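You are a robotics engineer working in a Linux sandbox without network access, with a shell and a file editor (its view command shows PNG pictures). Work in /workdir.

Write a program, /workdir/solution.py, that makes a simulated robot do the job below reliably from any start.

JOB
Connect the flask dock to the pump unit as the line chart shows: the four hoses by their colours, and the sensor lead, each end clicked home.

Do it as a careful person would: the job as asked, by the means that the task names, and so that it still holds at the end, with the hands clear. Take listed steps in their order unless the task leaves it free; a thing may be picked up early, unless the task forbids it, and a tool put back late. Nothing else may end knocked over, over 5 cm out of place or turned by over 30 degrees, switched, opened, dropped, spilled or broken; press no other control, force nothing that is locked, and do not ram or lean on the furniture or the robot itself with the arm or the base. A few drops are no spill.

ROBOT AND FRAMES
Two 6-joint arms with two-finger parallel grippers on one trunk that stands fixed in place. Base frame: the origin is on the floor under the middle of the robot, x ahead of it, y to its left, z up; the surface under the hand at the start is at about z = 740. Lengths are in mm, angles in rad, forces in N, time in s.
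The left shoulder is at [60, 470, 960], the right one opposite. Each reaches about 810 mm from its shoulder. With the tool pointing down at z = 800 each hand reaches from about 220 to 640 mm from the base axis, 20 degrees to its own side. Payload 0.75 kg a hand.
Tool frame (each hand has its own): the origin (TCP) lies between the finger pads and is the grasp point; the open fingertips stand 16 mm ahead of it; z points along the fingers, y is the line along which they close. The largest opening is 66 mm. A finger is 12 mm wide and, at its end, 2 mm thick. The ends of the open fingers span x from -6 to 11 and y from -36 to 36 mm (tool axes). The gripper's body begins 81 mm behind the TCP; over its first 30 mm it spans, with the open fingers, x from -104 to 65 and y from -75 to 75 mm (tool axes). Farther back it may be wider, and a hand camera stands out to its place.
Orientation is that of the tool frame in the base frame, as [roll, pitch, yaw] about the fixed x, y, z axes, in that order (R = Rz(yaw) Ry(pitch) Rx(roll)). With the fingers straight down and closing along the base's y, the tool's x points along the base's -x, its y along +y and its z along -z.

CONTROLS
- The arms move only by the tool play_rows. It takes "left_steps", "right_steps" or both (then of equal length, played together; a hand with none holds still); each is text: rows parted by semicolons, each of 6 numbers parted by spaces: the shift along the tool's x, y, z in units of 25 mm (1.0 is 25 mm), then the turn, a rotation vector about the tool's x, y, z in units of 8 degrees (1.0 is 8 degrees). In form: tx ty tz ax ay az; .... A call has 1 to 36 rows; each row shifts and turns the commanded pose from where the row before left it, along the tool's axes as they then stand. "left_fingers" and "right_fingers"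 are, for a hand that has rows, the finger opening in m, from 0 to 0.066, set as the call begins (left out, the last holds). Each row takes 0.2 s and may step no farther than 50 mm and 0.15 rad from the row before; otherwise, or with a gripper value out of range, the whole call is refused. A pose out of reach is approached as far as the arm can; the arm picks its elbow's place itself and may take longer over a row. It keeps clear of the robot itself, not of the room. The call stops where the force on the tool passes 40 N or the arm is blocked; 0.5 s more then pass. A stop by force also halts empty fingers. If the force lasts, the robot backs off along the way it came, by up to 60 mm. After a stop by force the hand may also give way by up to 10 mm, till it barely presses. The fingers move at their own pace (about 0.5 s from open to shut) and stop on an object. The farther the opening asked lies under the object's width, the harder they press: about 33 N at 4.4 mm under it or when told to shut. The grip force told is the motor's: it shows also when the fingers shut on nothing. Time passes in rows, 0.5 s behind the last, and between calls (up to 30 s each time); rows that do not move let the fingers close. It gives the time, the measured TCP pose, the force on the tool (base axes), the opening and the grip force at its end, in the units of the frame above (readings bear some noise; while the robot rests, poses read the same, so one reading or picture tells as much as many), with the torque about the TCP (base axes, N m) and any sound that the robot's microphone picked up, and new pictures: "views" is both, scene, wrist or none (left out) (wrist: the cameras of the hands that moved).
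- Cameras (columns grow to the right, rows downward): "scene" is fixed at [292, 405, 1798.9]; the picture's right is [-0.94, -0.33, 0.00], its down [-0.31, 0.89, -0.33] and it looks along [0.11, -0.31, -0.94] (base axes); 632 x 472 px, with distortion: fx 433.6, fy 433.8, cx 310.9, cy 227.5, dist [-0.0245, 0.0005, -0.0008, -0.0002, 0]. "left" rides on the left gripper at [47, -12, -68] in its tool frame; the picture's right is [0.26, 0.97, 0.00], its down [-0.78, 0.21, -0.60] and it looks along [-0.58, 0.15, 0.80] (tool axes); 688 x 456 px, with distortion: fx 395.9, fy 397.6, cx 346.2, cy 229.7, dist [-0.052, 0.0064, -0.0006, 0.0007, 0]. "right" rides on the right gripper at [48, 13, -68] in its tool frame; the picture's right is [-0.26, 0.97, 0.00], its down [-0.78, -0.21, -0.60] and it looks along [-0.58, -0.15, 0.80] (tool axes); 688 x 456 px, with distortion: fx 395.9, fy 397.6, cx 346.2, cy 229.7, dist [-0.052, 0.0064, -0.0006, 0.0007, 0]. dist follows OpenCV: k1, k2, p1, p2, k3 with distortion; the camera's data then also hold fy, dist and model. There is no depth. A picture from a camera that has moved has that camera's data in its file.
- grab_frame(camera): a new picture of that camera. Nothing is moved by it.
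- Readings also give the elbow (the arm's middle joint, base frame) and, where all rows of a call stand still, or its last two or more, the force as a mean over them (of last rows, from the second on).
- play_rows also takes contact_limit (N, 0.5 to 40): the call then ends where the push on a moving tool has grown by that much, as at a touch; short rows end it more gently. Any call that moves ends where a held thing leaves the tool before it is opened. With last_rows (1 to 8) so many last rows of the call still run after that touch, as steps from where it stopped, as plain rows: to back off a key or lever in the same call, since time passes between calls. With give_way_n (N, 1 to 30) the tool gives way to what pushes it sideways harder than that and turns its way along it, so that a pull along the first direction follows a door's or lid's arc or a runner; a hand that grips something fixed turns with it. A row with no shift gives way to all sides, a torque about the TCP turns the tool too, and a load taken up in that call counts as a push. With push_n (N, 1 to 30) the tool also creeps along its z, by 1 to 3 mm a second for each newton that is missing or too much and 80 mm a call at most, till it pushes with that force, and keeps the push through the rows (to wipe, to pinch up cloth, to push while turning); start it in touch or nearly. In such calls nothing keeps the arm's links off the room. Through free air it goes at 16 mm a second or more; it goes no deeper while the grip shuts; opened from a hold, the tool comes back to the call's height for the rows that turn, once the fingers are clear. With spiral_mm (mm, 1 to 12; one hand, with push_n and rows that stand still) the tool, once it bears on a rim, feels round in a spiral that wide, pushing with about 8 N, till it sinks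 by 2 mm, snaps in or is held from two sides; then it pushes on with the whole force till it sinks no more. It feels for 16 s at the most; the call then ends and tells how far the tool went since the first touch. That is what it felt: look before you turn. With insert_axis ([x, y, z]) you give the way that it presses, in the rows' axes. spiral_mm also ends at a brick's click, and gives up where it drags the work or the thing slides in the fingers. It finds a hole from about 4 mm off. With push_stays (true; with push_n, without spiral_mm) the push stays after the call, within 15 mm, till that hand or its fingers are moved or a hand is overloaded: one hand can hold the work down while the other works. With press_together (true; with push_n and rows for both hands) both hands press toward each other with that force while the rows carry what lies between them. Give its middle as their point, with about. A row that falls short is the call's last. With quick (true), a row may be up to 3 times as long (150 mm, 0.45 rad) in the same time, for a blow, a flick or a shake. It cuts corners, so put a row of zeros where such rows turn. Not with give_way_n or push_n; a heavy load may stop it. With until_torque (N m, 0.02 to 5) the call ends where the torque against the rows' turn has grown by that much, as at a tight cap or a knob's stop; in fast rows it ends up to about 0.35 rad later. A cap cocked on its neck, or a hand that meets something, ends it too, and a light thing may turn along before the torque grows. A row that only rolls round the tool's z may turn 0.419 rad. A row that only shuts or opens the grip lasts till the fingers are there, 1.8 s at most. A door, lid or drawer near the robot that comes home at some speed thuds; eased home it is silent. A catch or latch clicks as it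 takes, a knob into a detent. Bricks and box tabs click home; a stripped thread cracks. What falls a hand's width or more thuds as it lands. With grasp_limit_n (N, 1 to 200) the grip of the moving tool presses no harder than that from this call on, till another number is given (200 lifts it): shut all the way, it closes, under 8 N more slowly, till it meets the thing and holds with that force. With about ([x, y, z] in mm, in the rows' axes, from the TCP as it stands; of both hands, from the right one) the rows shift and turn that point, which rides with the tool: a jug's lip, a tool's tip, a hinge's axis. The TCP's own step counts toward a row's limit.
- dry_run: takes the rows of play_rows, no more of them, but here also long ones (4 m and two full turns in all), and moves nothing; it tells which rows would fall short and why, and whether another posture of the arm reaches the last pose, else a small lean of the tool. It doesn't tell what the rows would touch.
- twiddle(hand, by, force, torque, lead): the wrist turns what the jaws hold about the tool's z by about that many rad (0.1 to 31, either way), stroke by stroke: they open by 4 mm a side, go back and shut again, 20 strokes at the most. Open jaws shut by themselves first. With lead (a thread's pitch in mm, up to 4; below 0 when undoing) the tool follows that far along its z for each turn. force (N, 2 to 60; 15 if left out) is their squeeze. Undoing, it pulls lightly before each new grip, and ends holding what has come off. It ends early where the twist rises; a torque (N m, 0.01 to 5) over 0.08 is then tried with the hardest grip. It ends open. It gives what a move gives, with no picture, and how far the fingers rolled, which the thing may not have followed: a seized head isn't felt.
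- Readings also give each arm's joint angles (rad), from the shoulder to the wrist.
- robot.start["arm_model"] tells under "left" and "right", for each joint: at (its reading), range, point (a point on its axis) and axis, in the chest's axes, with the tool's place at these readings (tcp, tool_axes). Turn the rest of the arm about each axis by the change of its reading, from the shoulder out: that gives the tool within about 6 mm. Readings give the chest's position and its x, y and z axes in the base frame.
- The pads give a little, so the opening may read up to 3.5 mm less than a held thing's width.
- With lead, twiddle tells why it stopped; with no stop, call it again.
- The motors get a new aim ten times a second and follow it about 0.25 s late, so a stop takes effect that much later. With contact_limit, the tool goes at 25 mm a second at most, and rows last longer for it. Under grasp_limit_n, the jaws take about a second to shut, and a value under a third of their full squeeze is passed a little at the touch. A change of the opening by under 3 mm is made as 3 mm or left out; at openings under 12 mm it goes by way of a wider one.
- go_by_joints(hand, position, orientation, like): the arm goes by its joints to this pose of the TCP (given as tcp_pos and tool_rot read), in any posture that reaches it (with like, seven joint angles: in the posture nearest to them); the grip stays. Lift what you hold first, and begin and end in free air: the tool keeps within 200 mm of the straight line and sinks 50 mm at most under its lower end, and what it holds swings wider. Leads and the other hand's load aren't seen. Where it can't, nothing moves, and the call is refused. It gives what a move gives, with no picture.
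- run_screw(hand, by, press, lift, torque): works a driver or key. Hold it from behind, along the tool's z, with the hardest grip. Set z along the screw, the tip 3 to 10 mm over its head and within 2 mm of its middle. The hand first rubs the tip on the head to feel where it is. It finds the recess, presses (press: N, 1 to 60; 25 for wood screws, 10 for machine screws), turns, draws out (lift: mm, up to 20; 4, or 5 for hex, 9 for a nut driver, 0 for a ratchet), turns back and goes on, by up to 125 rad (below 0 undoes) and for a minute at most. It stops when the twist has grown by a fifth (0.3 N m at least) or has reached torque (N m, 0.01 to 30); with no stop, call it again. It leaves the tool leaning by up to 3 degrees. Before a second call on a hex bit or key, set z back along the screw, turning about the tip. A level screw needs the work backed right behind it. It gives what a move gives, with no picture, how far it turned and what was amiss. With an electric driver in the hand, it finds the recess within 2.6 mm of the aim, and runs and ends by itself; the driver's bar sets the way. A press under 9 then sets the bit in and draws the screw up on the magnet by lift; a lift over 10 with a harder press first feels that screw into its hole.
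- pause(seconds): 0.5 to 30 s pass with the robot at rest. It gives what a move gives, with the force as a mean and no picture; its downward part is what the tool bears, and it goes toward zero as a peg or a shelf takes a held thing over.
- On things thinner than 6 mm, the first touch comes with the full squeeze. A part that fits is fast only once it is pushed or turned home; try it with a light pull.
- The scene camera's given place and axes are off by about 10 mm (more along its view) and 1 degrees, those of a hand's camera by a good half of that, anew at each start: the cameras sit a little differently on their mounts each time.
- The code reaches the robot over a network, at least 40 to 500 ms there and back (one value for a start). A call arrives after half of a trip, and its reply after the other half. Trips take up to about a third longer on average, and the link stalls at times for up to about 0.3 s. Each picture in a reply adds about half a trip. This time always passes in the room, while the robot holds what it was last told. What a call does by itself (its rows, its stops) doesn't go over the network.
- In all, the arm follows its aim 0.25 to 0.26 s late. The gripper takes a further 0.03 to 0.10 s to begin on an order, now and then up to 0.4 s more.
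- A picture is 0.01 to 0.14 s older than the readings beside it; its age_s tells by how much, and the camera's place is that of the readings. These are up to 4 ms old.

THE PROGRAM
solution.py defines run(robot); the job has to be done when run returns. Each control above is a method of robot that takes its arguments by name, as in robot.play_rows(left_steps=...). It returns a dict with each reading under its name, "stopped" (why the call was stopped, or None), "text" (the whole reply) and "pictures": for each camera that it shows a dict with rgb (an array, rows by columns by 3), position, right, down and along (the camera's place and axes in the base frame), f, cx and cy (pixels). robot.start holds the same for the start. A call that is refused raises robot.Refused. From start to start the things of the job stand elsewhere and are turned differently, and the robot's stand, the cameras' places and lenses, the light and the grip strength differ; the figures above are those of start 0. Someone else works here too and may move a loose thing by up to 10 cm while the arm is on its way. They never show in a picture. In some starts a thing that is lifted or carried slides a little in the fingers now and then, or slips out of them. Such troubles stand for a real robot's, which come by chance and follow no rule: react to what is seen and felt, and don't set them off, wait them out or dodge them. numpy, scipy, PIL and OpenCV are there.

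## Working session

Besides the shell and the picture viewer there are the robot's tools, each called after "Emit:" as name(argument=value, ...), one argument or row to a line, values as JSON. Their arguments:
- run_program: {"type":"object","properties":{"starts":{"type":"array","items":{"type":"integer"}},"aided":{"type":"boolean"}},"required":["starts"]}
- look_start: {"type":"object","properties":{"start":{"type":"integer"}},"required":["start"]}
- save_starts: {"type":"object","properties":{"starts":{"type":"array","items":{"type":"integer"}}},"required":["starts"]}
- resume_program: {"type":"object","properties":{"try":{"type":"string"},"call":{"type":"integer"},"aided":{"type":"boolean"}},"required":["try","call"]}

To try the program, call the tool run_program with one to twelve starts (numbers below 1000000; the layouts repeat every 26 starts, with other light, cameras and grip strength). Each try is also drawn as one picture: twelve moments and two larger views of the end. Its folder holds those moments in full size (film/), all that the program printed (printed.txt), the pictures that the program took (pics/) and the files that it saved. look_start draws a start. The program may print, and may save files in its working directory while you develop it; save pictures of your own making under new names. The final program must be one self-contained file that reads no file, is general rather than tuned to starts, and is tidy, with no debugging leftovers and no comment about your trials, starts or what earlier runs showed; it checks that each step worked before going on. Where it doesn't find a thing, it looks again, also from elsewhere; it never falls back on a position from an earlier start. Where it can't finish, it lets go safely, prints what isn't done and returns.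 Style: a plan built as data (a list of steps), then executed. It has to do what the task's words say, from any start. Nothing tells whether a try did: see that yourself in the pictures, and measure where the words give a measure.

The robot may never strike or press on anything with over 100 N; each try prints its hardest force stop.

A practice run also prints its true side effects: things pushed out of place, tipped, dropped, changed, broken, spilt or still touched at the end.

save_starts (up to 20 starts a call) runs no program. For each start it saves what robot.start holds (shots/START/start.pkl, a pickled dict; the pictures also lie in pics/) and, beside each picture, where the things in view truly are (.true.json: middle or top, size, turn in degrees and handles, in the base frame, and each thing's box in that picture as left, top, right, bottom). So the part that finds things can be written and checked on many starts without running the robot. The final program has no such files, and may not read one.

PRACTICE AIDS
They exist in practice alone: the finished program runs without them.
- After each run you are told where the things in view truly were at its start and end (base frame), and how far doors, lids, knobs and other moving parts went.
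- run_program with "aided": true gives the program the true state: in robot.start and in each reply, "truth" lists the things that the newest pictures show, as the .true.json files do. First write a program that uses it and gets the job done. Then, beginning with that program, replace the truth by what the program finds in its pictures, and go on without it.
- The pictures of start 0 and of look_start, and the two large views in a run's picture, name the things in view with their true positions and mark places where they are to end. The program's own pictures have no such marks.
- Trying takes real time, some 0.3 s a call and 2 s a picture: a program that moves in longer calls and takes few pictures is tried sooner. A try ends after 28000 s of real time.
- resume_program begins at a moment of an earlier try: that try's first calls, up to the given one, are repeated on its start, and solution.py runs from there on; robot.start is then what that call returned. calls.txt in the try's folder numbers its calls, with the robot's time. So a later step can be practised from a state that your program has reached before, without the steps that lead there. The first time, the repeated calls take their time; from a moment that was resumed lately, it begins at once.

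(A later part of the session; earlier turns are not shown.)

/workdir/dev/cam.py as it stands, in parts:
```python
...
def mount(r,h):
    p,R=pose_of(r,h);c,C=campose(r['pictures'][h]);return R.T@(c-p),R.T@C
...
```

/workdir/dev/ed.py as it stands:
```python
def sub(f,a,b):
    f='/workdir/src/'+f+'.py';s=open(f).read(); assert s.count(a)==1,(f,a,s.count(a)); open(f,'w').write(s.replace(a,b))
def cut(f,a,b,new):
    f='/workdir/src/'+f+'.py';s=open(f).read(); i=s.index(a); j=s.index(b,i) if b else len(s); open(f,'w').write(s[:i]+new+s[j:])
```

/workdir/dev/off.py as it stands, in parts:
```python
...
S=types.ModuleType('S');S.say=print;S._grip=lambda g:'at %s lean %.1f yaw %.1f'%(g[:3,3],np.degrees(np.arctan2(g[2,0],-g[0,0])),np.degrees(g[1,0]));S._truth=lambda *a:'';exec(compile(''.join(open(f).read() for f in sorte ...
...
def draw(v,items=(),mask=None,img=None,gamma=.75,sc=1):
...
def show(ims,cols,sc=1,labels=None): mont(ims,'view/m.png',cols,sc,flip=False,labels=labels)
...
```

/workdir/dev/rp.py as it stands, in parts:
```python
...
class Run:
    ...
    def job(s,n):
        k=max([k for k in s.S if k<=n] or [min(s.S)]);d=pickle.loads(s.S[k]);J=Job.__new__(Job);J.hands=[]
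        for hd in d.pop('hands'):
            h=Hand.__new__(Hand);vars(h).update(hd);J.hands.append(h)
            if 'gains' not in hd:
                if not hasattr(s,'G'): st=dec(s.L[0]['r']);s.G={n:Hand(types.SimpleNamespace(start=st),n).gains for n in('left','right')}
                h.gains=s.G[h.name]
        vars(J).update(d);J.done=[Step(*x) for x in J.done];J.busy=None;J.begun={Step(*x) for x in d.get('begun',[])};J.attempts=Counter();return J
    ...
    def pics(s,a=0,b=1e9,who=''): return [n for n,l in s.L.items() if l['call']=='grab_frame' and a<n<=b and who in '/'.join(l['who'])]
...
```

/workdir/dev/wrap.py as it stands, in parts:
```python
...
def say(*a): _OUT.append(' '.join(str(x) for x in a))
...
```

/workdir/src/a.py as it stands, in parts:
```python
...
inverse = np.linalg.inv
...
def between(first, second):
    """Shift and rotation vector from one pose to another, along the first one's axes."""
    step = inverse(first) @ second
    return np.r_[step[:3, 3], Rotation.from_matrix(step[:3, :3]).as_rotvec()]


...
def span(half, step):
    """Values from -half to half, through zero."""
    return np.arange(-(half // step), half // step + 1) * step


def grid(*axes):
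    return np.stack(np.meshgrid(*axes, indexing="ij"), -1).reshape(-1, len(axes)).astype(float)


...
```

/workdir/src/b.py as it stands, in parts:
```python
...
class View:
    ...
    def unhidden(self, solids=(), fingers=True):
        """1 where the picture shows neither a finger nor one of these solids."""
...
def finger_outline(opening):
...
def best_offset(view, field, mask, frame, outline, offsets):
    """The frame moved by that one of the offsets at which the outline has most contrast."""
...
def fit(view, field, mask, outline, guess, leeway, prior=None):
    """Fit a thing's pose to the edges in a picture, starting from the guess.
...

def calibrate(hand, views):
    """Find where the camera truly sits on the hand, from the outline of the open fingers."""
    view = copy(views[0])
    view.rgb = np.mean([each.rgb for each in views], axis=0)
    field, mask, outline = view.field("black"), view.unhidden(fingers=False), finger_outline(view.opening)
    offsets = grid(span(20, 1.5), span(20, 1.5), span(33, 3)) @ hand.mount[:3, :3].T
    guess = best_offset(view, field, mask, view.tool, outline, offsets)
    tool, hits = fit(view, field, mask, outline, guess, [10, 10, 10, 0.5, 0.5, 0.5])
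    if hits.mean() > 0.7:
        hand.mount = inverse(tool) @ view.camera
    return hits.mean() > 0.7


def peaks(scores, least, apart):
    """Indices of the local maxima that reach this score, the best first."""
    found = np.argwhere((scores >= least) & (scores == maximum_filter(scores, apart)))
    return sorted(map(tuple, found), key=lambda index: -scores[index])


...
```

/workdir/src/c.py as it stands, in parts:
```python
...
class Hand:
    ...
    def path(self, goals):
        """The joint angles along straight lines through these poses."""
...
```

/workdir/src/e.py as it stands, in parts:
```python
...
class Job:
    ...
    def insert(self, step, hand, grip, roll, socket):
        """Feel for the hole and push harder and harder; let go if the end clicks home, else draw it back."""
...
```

View /workdir/view/m.png

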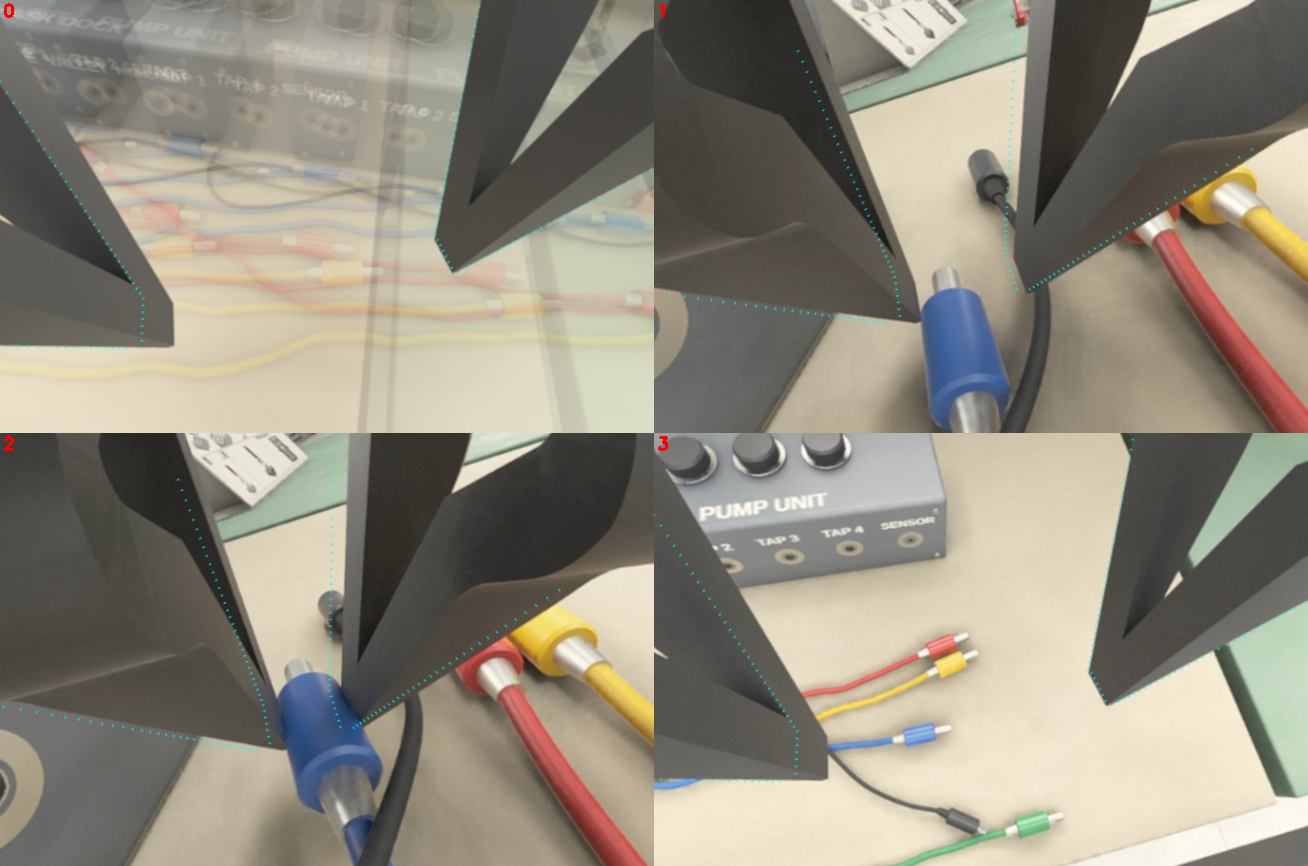

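```bash
cd /workdir && python3 - <<'E'
import sys; sys.path.insert(0,'dev')
from ed import *
cut('b','''def calibrate(hand''','''def peaks(''','''def calibrate(hand, views):
    """Find where the camera truly sits on the hand, from the outline of the open fingers.
    In the brightest of several views, each pixel shows either a finger or the table."""
    view = copy(views[0])
    view.rgb = np.max([each.rgb for each in views], axis=0)
    warmth = view.field("brass")
    field = np.clip(np.percentile(warmth, 75) - warmth - 0.15, 0, 0.6)
    mask, outline = view.unhidden(fingers=False), finger_outline(view.opening)
    offsets = grid(span(20, 1.5), span(20, 1.5), span(33, 3)) @ hand.mount[:3, :3].T
    guess = best_offset(view, field, mask, view.tool, outline, offsets)
    tool, hits = fit(view, field, mask, outline, guess, [10, 10, 10, 0.5, 0.5, 0.5])
    say('   calibrated', hand.name, between(view.tool, tool)[:3], 'hits %.2f' % hits.mean())  # DEV
    if hits.mean() > 0.85:
        hand.mount = inverse(tool) @ view.camera
    return hits.mean() > 0.85


''')
E
cat > dev/t32.py <<'E'
from rp import *
from multiprocessing import Pool
def ev(run):
    R=Run(run);J=R.job(0);old=[h.mount for h in J.hands];out=[];ims=[]
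    for h,o in zip(J.hands,old):
        ns=[n for n in R.pics(0,45) if R.L[n]['kw']['camera']==h.name][:5]
        h.mount=h.told_mount;msg=[];S.say=lambda *a:msg.append(a[-1])
        vs=[R.view(n,J) for n in ns];ok=calibrate(h,vs)
        out.append('%s %s %s'%(between(h.told_mount,h.mount)[:3],between(o,h.mount)[:3],msg[0]))
        v=copy(vs[0]);v.rgb=np.max([x.rgb for x in vs],0);ims.append(draw(v,[(v.tool,finger_outline(v.opening))]))
    return run+' '+' | '.join(out),ims
if __name__=='__main__':
    runs=[p.split('/')[1] for p in sorted(glob.glob('runs/0[23][059]_*/states.pkl'))]
    O=Pool(2).map(ev,runs,1)
    for o,_ in O: print(o)
    show([im for o,ims in O for im in ims if any(k in o for k in('138','118','start112'))],3,.62)
E
python3 dev/t32.py
```

```text
025_start0 [-1.5  3.7 -1.5] [-0.  0.  0.] hits 1.00 | [-0.7 -4.4 -0.8] [-0. -0.  0.] hits 0.99
025_start4 [0.4 4.1 5.5] [ 0.  0. -0.] hits 1.00 | [ -2.2   1.  -11.8] [ 0. -0.  0.] hits 1.00
029_start10 [-0.1  4.  -2.6] [ 0.  0. -0.] hits 0.99 | [-1.8 -2.7 -4.7] [ 0.1 -0.  -0. ] hits 0.99
029_start112 [ 3.4 -7.3 -1.5] [-0. -0.  0.] hits 0.94 | [-2.4  2.2  4.5] [-0. -0.  0.] hits 0.98
029_start147 [ 5.  -0.3 -0.8] [ 0.  0. -0.] hits 1.00 | [ 0.1  2.3 15.1] [ 0. -0. -0.] hits 1.00
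029_start15 [ 4.  -6.1  2.1] [ 0.  0. -0.] hits 1.00 | [-0.6  2.4 10.5] [ 0.  0. -0.] hits 0.97
029_start159 [2.1 0.8 0.2] [-0.  0.  0.] hits 1.00 | [-4.6  1.2  6.4] [-0.  0.  0.] hits 0.98
029_start6 [-3.2  6.4  1.2] [-0.  0.  0.] hits 1.00 | [-2.7  0.6 -3.8] [-0. -0.  0.] hits 1.00
030_start105 [-2.3 -3.4 -3.1] [ 0.  0. -0.] hits 0.96 | [-5.8 -2.4 16.2] [ 0.1 -0.   0. ] hits 1.00
030_start106 [1.3 4.4 4.4] [-0. -0.  0.] hits 1.00 | [-0.8 -1.3 -0.4] [ 0. -0. -0.] hits 1.00
030_start107 [-0.3  3.2 -8.2] [-0. -0. -0.] hits 0.99 | [-3.1  3.5  7.6] [0. 0. 0.] hits 1.00
030_start108 [ 5.1 -6.6  9. ] [ 0.  0. -0.] hits 1.00 | [-0.4 -2.2  1.8] [ 0. -0.  0.] hits 1.00
030_start109 [-0.4 -2.7 -1.2] [ 0.  0. -0.] hits 1.00 | [-1.1  1.3 14.9] [-0.  0.  0.] hits 0.98
030_start111 [ 1.4 -5.8  2.8] [0.1 0.  0. ] hits 0.96 | [-1.1 -0.6 -6.2] [ 0. -0.  0.] hits 0.98
030_start113 [-1.5  1.4 -0.9] [ 0.  0. -0.] hits 1.00 | [-2.9 -1.6 -0.7] [ 0. -0.  0.] hits 1.00
030_start115 [-1.4  3.3 10.2] [ 0. -0. -0.] hits 1.00 | [9.2 1.3 0.4] [-0. -0.  0.] hits 1.00
030_start116 [-0.1  2.  -6.2] [-0. -0. -0.] hits 1.00 | [2.3 2.5 5.4] [ 0. -0.  0.] hits 0.99
030_start117 [-6.2  1.5  0.8] [-0. -0.  0.] hits 0.98 | [ 2.7  2.7 15.5] [-0. -0.  0.] hits 0.99
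030_start118 [-4.6 -1.5  2.8] [ 0.2  0.  -0.2] hits 0.99 | [ 2.3  3.  12.6] [-0.  -0.1  0.2] hits 0.98
030_start138 [-3.7  2.2 -6. ] [ 0.  0. -0.] hits 0.96 | [-3.   3.2  9.2] [ 4.8  2.4 -9.2] hits 0.98
```

View /workdir/view/m.png

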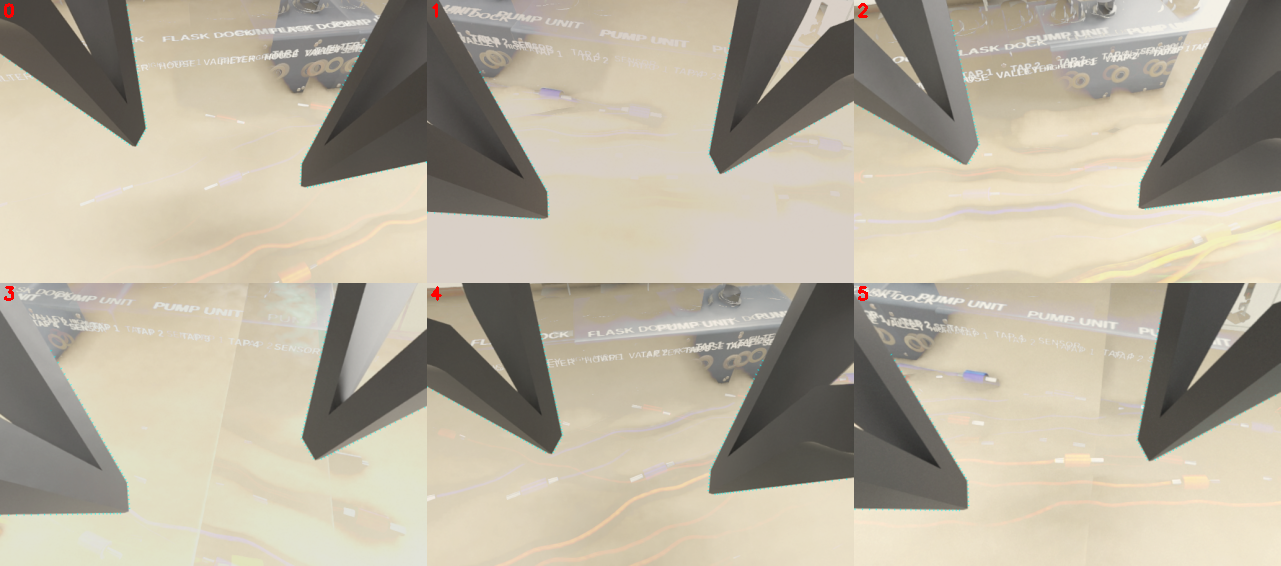

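```bash
cd /workdir && cat build.sh && wc -l src/*.py && cat src/a.py src/b.py
```

```text
#!/bin/sh
# usage: build.sh [final | extra dev files]
cd /workdir
if [ "$1" = final ]; then cat src/[a-z].py | grep -v '# DEV$' > solution.py; else cat src/[a-z].py "$@" dev/wrap.py > solution.py; fi
python3 -m py_compile solution.py && wc -l solution.py
  119 src/a.py
  308 src/b.py
  222 src/c.py
  140 src/d.py
  452 src/e.py
 1241 total
"""Connect the flask dock to the pump unit: four hoses and the sensor lead.

Lengths are in mm. Poses are 4 x 4 matrices, in the base frame unless said otherwise.
An "end" is a hose coupling or the sensor plug. Its frame lies in the middle of its
sleeve, with x toward its tip. A socket's frame lies in its mouth, with x into the unit.
"""
from collections import Counter, namedtuple
from contextlib import contextmanager, suppress
from copy import copy
from itertools import product

import cv2
import numpy as np
from scipy.ndimage import map_coordinates, maximum_filter
from scipy.optimize import least_squares
from scipy.spatial.transform import Rotation

# --------------------------------------------------------------------------- the job

Step = namedtuple("Step", "colour unit socket")
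PLAN = [
    Step("green", "dock", "HIGHLAND"),
    Step("yellow", "dock", "VALLEY"),
    Step("red", "dock", "HOUSE"),
    Step("blue", "dock", "FILTER"),
    Step("red", "pump", "TAP 1"),
    Step("green", "pump", "TAP 2"),
    Step("blue", "pump", "TAP 3"),
    Step("yellow", "pump", "TAP 4"),
    Step("black", "pump", "SENSOR"),
]
HOSE_COLOURS = "red", "green", "blue", "yellow"

# A unit's frame is that of its leftmost socket; sockets and side walls are given by their y.
Unit = namedtuple("Unit", "sockets left right")
UNITS = {
    "dock": Unit({"FILTER": 0, "HOUSE": -54, "VALLEY": -108, "HIGHLAND": -162}, 41, -236),
    "pump": Unit({"TAP 1": 0, "TAP 2": -54, "TAP 3": -108, "TAP 4": -162, "SENSOR": -218.7}, 41, -251),
}
TABLE_Z, TABLE_COLOUR = 740, (205, 190, 160)
TABLE_SIDES = 340, -505                 # its left side from the dock, its right one from the pump
SOCKET_Z = 785
FACE_TOP, FACE_FOOT = 48, -45           # the edges of a unit's face, from its sockets
RING_X, RING_RADII = -2.5, (12.4, 6.5)  # the brass ring that stands out round a socket

# The radii of an end's sleeve, pin and conical tail, and the x of its sleeve's front, its tip and its tail's end.
Shape = namedtuple("Shape", "radius pin tail front tip back")
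COUPLING = Shape(8.5, 4.0, (4.95, 4.0), 14, 30, -24)
PLUG = Shape(7.0, 2.5, (4.0, 2.8), 13.8, 23.8, -24)


def shape_of(colour):
    return PLUG if colour == "black" else COUPLING


class Trouble(Exception):
    """A step went wrong in a way that a fresh look and another attempt may mend."""


# -------------------------------------------------------------------------- geometry

def pose(at=(0, 0, 0), turn=(0, 0, 0)):
    """The pose with this origin and this rotation vector."""
    result = np.eye(4)
    result[:3, :3] = cv2.Rodrigues(np.array(turn, float))[0]
    result[:3, 3] = at
    return result


def shift(x=0.0, y=0.0, z=0.0):
    return pose((x, y, z))


def spin(x=0.0, y=0.0, z=0.0):
    """A turn in degrees."""
    return pose(turn=np.radians([x, y, z]))


inverse = np.linalg.inv
norm = np.linalg.norm


def place(frame, points):
    return np.asarray(points) @ frame[:3, :3].T + frame[:3, 3]


def between(first, second):
    """Shift and rotation vector from one pose to another, along the first one's axes."""
    step = inverse(first) @ second
    return np.r_[step[:3, 3], Rotation.from_matrix(step[:3, :3]).as_rotvec()]


def heading(frame):
    return np.degrees(np.arctan2(frame[1, 0], frame[0, 0]))


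def leaning(lean, roll=0.0):
    """Tool axes with the fingers down and, by lean, ahead; all of it rolled about x."""
    return spin(x=roll) @ spin(y=180 - lean)


def circle(x, radius, count=32):
    """A circle round the x axis."""
    angles = np.linspace(0, 2 * np.pi, count, endpoint=False)
    return np.c_[np.full(count, x), radius * np.cos(angles), radius * np.sin(angles)]


def span(half, step):
    """Values from -half to half, through zero."""
    return np.arange(-(half // step), half // step + 1) * step


def grid(*axes):
    return np.stack(np.meshgrid(*axes, indexing="ij"), -1).reshape(-1, len(axes)).astype(float)


def box(xs, ys, zs):
    """The corners of a box with these limits."""
    return grid(xs, ys, zs)

# ---------------------------------------------------------------------------- seeing

def finger(opening, side):
    """Corners of one finger in the tool frame, by level from the tip back:
    front inner, back inner, back outer and front outer."""
    corners = np.array([
        [[-3.0, 0.0, 19.3], [6.8, 0.0, 19.3], [6.8, 2.2, 19.3], [-3.0, 2.2, 19.3]],
        [[-18.9, 4.4, -25], [15.8, 4.4, -25], [15.8, 21.3, -25], [-18.9, 21.3, -25]],
        [[-26.0, 6.4, -45], [20.0, 6.4, -45], [20.0, 28.0, -40], [-26.0, 28.0, -40]],
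    ])
    return (corners + [0, opening / 2, 0]) * [1, side, 1]


def sample(image, pixels):
    return map_coordinates(image, [pixels[..., 1], pixels[..., 0]], order=1, mode="constant")


class View:
    """A picture of a hand's camera, freed of distortion and colour cast, with the pose it was taken from."""

    def __init__(self, hand, picture):
        self.hand, self.joints, self.opening = hand, hand.joints, hand.opening
        self.lens = np.array([[picture["f"], 0, picture["cx"]], [0, picture["fy"], picture["cy"]], [0, 0, 1]])
        self.rgb = np.float32(cv2.undistort(picture["rgb"], self.lens, np.array(picture["dist"])) * hand.gains)

    @property
    def tool(self):
        return self.hand.tool_at(self.joints)

    @property
    def camera(self):
        return self.tool @ self.hand.mount

    def project(self, points):
        seen = place(inverse(self.camera), points) @ self.lens.T
        return seen[..., :2] / np.maximum(seen[..., 2:], 1)

    def hull(self, points):
        return cv2.convexHull(np.round(self.project(points.reshape(-1, 3))).astype(np.int32))

    def unhidden(self, solids=(), fingers=True):
        """1 where the picture shows neither a finger nor one of these solids."""
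        mask = np.ones(self.rgb.shape[:2], np.float32)
        solids = list(solids)
        for side in (1, -1) if fingers else ():
            corners = place(self.tool, finger(self.opening, side))
            solids += [corners[:2], corners[1:]]
        for solid in solids:
            cv2.fillConvexPoly(mask, self.hull(solid), 0)
        return cv2.erode(mask, np.ones((5, 5), np.uint8), borderValue=0)

    def field(self, colour):
        """An image that is about 1 higher on things of this colour than beside them."""
        smooth = cv2.GaussianBlur(self.rgb, (0, 0), 0.8)
        if colour == "brass":
            return 1.5 * np.log(np.maximum(1.5 * smooth[..., 0] - 0.7 * smooth[..., 2], 0) + 15)
        red, green, blue = cv2.split(np.log(smooth + 12))
        if colour == "black":
            bright = np.maximum(np.maximum(red, green), blue)
            return np.float32(np.percentile(bright, 80)) - bright
        excess, least, full = {
            "red": (red - np.maximum(green, blue), 0.22, 0.62),
            "green": (green - np.maximum(red, blue), 0.04, 0.34),
            "blue": (blue - np.maximum(red, green), 0.1, 0.33),
            "yellow": (np.minimum(red, green) - blue, 0.32, 0.66),
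        }[colour]
        return np.clip((excess - least) / (full - least), 0, 1)

    def white_balance(self):
        """The gains that give the table in this picture its true colour."""
        pixels = self.project(grid(np.arange(250, 480, 5), self.camera[1, 3] + span(200, 5), [TABLE_Z]))
        pixels = pixels[sample(self.unhidden(), pixels) > 0.99]
        return np.divide(TABLE_COLOUR, [np.median(sample(channel, pixels)) for channel in cv2.split(self.rgb)])

    def clear_of_others(self, colour):
        """1 where the picture shows no hose of another colour."""
        others = np.max([self.field(other) for other in HOSE_COLOURS if other != colour], axis=0)
        return cv2.erode(np.float32(others < 0.6), np.ones((5, 5), np.uint8))

    def shade(self, colour):
        """An image that is 1 on things of this colour and 0 on the table."""
        return np.clip(2.5 * self.field(colour) - 0.9, 0, 1) if colour == "black" else self.field(colour)


def along(corners, spacing=1.5):
    """Points and directions along a polyline."""
    corners = np.asarray(corners, float)
    legs = np.diff(corners, axis=0)
    lengths = norm(legs, axis=1)
    marks = np.r_[0, np.cumsum(lengths)]
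    steps = np.arange(spacing / 2, marks[-1], spacing)
    leg = np.searchsorted(marks, steps) - 1
    directions = legs[leg] / lengths[leg, None]
    return np.c_[corners[leg] + directions * (steps - marks[leg])[:, None], directions]


def loop(corners, spacing=1.5):
    return along(np.vstack([corners, corners[:1]]), spacing)


# An outline is a list of points with directions, in its thing's frame. Seen from the
# camera it runs clockwise round the side on which the field is high.

def finger_outline(opening):
    parts = []
    for side in (1, -1):
        tip, upper, _ = finger(opening, side)
        for edge in ([upper[0], tip[0], tip[1]], [tip[2], upper[2]]):
            parts.append(along(edge[::side]))
    return np.vstack(parts)


def face_outline(unit):
    outer, inner = RING_RADII
    parts = [along([[0, unit.left - 8, FACE_FOOT], [0, unit.right + 8, FACE_FOOT]], 3)]
    for y in unit.sockets.values():
        parts += [loop(circle(RING_X, outer, 64) + [0, y, 0]), loop(circle(RING_X, inner, 64)[::-1] + [0, y, 0])]
    return np.vstack(parts)


def end_outline(view, frame, shape):
    def silhouette(*rims):
        points = np.vstack([circle(x, radius, 48) for x, radius in rims])
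        pixels = view.project(place(frame, points)).astype(np.float32)
        return loop(points[cv2.convexHull(pixels, returnPoints=False).ravel()], 1), cv2.convexHull(pixels)

    def depth(outline, hull):
        pixels = view.project(place(frame, outline[:, :3]))
        return np.array([cv2.pointPolygonTest(hull, tuple(pixel), True) for pixel in pixels])

    sleeve, sleeve_hull = silhouette(*[(side * (shape.front - cut), shape.radius - 1 + cut)
                                       for side in (1, -1) for cut in (0, 1)])
    from_behind = place(inverse(frame), view.camera[:3, 3])[0] < 0
    if from_behind:
        stub, stub_hull = silhouette((-shape.front, shape.tail[0]), (shape.back, shape.tail[1]))
    else:
        stub, stub_hull = silhouette((shape.front, shape.pin), (shape.tip, shape.pin))
    sleeve = sleeve[depth(sleeve, stub_hull) < -1]
    # The glossy flanks mirror what lies beside them, so they look narrower and count for less.
    flank = np.abs(sleeve[:, 3]) > 0.8
    parts = [sleeve[~flank], sleeve[flank][::3] * [1, 0.96, 0.96, 1, 1, 1]]
    if shape is not PLUG:
        parts.append(stub[depth(stub, sleeve_hull) > 2] * [1, 1, 1, -1, -1, -1])
    elif from_behind:
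        parts.append(stub[(depth(stub, sleeve_hull) < -1) & (np.abs(stub[:, 3]) > 0.8)][::2])
    return np.vstack(parts)


def trace(view, frame, outline):
    """The outline's pixels and their outward normals."""
    pixels = view.project(place(frame, outline[:, :3]))
    tangents = view.project(place(frame, outline[:, :3] + 0.1 * outline[:, 3:])) - pixels
    return pixels, tangents[:, ::-1] * [1, -1] / (norm(tangents, axis=1, keepdims=True) + 1e-9)


def best_offset(view, field, mask, frame, outline, offsets):
    """The frame moved by that one of the offsets at which the outline has most contrast."""
    _, normals = trace(view, frame, outline)
    pixels = view.project(place(frame, outline[:, :3] + offsets[:, None]))
    smooth = cv2.GaussianBlur(field, (0, 0), 1.2)
    contrast = sample(smooth, pixels - 3 * normals) - sample(smooth, pixels + 3 * normals)
    seen = np.minimum(sample(mask, pixels - 3 * normals), sample(mask, pixels + 3 * normals))
    return frame @ pose(offsets[(np.clip(contrast, -0.6, 0.6) * seen).sum(1).argmax()])


def find_edges(view, field, pixels, normals, reach):
    """How far along each normal the field drops, and how sharply."""
    steps = np.arange(-reach - 3, reach + 3.1, 0.5)
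    lines = pixels[:, None] + steps[:, None] * normals[:, None]
    values = sample(field, lines)
    drops = (values[:, :-8] - values[:, 8:])[:, 2:-2]
    best = (drops * np.exp(-0.5 * (steps[6:-6] / reach) ** 2)).argmax(1)
    colours = np.stack([sample(view.rgb[..., channel], lines) for channel in range(3)], -1)
    slopes = norm(colours[:, 2:] - colours[:, :-2], axis=-1) ** 2
    rows, window = np.arange(len(pixels)), best[:, None] + 5 + np.arange(-4, 5)
    weights = slopes[rows[:, None], window] + 1e-6
    return (weights * steps[1:-1][window]).sum(1) / weights.sum(1), drops[rows, best]


def fit(view, field, mask, outline, guess, leeway, prior=None):
    """Fit a thing's pose to the edges in a picture, starting from the guess.

    leeway tells how far it may lie from the prior, in mm and degrees about its own axes.
    Returns the pose and, for each point of the outline that is in sight, whether it sits on an edge."""
    prior = guess if prior is None else prior
    scale = np.r_[leeway[:3], np.radians(leeway[3:])]
    state = between(prior, guess) / scale

    def frame_at(values):
        return prior @ pose(*(values * scale).reshape(2, 3))

    for reach in (7, 5, 3, 2, 2):
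        pixels, normals = trace(view, frame_at(state), outline)
        seen = sample(mask, pixels) > 0.99
        gaps, drops = find_edges(view, field, pixels, normals, reach)
        slopes = np.stack([((trace(view, frame_at(state + 0.01 * axis), outline)[0] - pixels) * normals).sum(1)
                           for axis in np.eye(6)], 1) / 0.01
        step, misfit = np.zeros(6), gaps
        for _ in range(5):
            weights = seen * np.clip(drops / 0.4 - 0.25, 0, 1) / (1 + (2.5 * misfit / reach) ** 2) ** 2
            step = np.linalg.solve(slopes.T * weights @ slopes + np.eye(6), slopes.T * weights @ gaps - state)
            misfit = gaps - slopes @ step
        state = state + step
    return frame_at(state), ((np.abs(misfit) < 1.5) & (drops > 0.2))[seen]


def calibrate(hand, views):
    """Find where the camera truly sits on the hand, from the outline of the open fingers.
    In the brightest of several views, each pixel shows either a finger or the table."""
    view = copy(views[0])
    view.rgb = np.max([each.rgb for each in views], axis=0)
    warmth = view.field("brass")
    field = np.clip(np.percentile(warmth, 75) - warmth - 0.15, 0, 0.6)
    mask, outline = view.unhidden(fingers=False), finger_outline(view.opening)
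    offsets = grid(span(20, 1.5), span(20, 1.5), span(33, 3)) @ hand.mount[:3, :3].T
    guess = best_offset(view, field, mask, view.tool, outline, offsets)
    tool, hits = fit(view, field, mask, outline, guess, [10, 10, 10, 0.5, 0.5, 0.5])
    say('   calibrated', hand.name, between(view.tool, tool)[:3], 'hits %.2f' % hits.mean())  # DEV
    if hits.mean() > 0.85:
        hand.mount = inverse(tool) @ view.camera
    return hits.mean() > 0.85


def peaks(scores, least, apart):
    """Indices of the local maxima that reach this score, the best first."""
    found = np.argwhere((scores >= least) & (scores == maximum_filter(scores, apart)))
    return sorted(map(tuple, found), key=lambda index: -scores[index])


def find_rings(view):
    """The places of the brass rings that the picture shows."""
    field, mask, eye = view.field("brass"), view.unhidden(), view.camera[:3, 3]
    radii = np.hypot(*np.mgrid[-16:17, -16:17])
    ring = cv2.GaussianBlur(np.float32((radii < RING_RADII[0]) & (radii > RING_RADII[1])), (0, 0), 1)
    rings = []
    for x in eye[0] + np.arange(140, 380, 12):
        wall = grid([x], eye[1] + span(300, 1), SOCKET_Z + span(30, 1)).reshape(601, 61, 3)
        pixels = view.project(wall)
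        scores = cv2.matchTemplate(sample(field, pixels), ring, cv2.TM_CCOEFF_NORMED)
        scores *= cv2.erode(sample(mask, pixels), np.ones((21, 21)))[16:-16, 16:-16]
        for row, column in peaks(scores, 0.6, 15):
            ray = wall[row + 16, column + 16] - eye
            rings.append(eye + ray * (SOCKET_Z - eye[2]) / ray[2])
    return rings


def rows_of_rings(rings):
    """Merge the sightings of each ring and part the rings into rows, from left to right."""
    if not rings:
        return []
    rings = np.array(sorted(rings, key=lambda ring: -ring[1]))
    rings = rings[np.abs(rings[:, 0] - np.median(rings[:, 0])) < 30]
    groups = np.split(rings, np.flatnonzero(np.diff(rings[:, 1]) < -20) + 1)
    rings = np.array([np.median(group, axis=0) for group in groups])
    return np.split(rings, np.flatnonzero(np.diff(rings[:, 1]) < -130) + 1)


def fit_end(view, colour, guess, leeway, mask, offsets=None):
    """An end's pose near the guess, and the share of its outline that bears it out; hidden parts count half."""
    field, shape, frame = view.field(colour), shape_of(colour), guess
    mask = mask * view.clear_of_others(colour)
    if offsets is not None:
        frame = best_offset(view, field, mask, frame, end_outline(view, frame, shape), offsets)
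    for _ in range(2):
        outline = end_outline(view, frame, shape)
        frame, hits = fit(view, field, mask, outline, frame, leeway, guess)
    return frame, 2 * hits.sum() / (len(outline) + len(hits))


def lies_reversed(view, colour, end, mask):
    """Whether the hose is seen to leave the end at what was taken for its tip. Hidden parts count half."""
    shade, mask, signs = view.shade(colour), mask * view.clear_of_others(colour), []
    for turn in (0, 180):
        rays = [end @ spin(z=turn) @ shift(x=-24) @ spin(z=bend) for bend in span(32, 4)]
        pixels = view.project([place(ray, grid(-np.arange(3, 30, 3), [0], [-2])) for ray in rays])
        signs.append((0.5 + sample(mask, pixels) * (sample(shade, pixels) - 0.5)).mean(1).max())
    return signs[1] > signs[0] + 0.15


def find_ends(view, colour, mask):
    """The ends of this colour that lie on the table, the clearest first."""
    shape, eye = shape_of(colour), view.camera[:3, 3]
    shade = view.shade(colour)
    table = grid(np.arange(160, 680, 2), eye[1] + span(400, 2), [TABLE_Z + shape.radius]).reshape(260, 401, 3)
    plan = sample(shade * mask, view.project(table))
    blobs = cv2.GaussianBlur(plan, (0, 0), 2.5) - cv2.GaussianBlur(plan, (0, 0), 8)

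    inner, outer = shape.radius - 2.5, shape.radius + 4.5
    probes = [(1.0, grid(span(10, 5), [-inner, 0, inner], [0])),
              (0.5, grid([-28, -31, -34], [0], [-1])),
              (-0.7, grid([-22, -17, -8, 0, 8, 17, 22], [-outer, outer], [0])),
              (-0.5, grid([23, 27, 31], [-3, 0, 3], [0]))]
    trials = np.array([pose((x, y, 0), (0, 0, turn))
                       for x, y, turn in grid(span(6, 2), span(6, 2), np.radians(np.arange(0, 360, 10)))])
    ends = []
    for index in peaks(blobs, 0.5 if shape is PLUG else 0.35, 13)[:12]:
        frames = pose(table[index]) @ trials
        merits = 0
        for weight, points in probes:
            pixels = view.project(points @ frames[:, :3, :3].transpose(0, 2, 1) + frames[:, None, :3, 3])
            merits = merits + weight * sample(shade, pixels).mean(1)
        if merits.max() > 0.7:
            frame, support = fit_end(view, colour, frames[merits.argmax()], [5, 5, 4, 0.01, 3, 8], mask)
            if support > 0.55:
                ends.append((merits.max() + support, frame @ spin(z=180 * lies_reversed(view, colour, frame, mask))))
    return [frame for _, frame in sorted(ends, key=lambda end: -end[0])]
```

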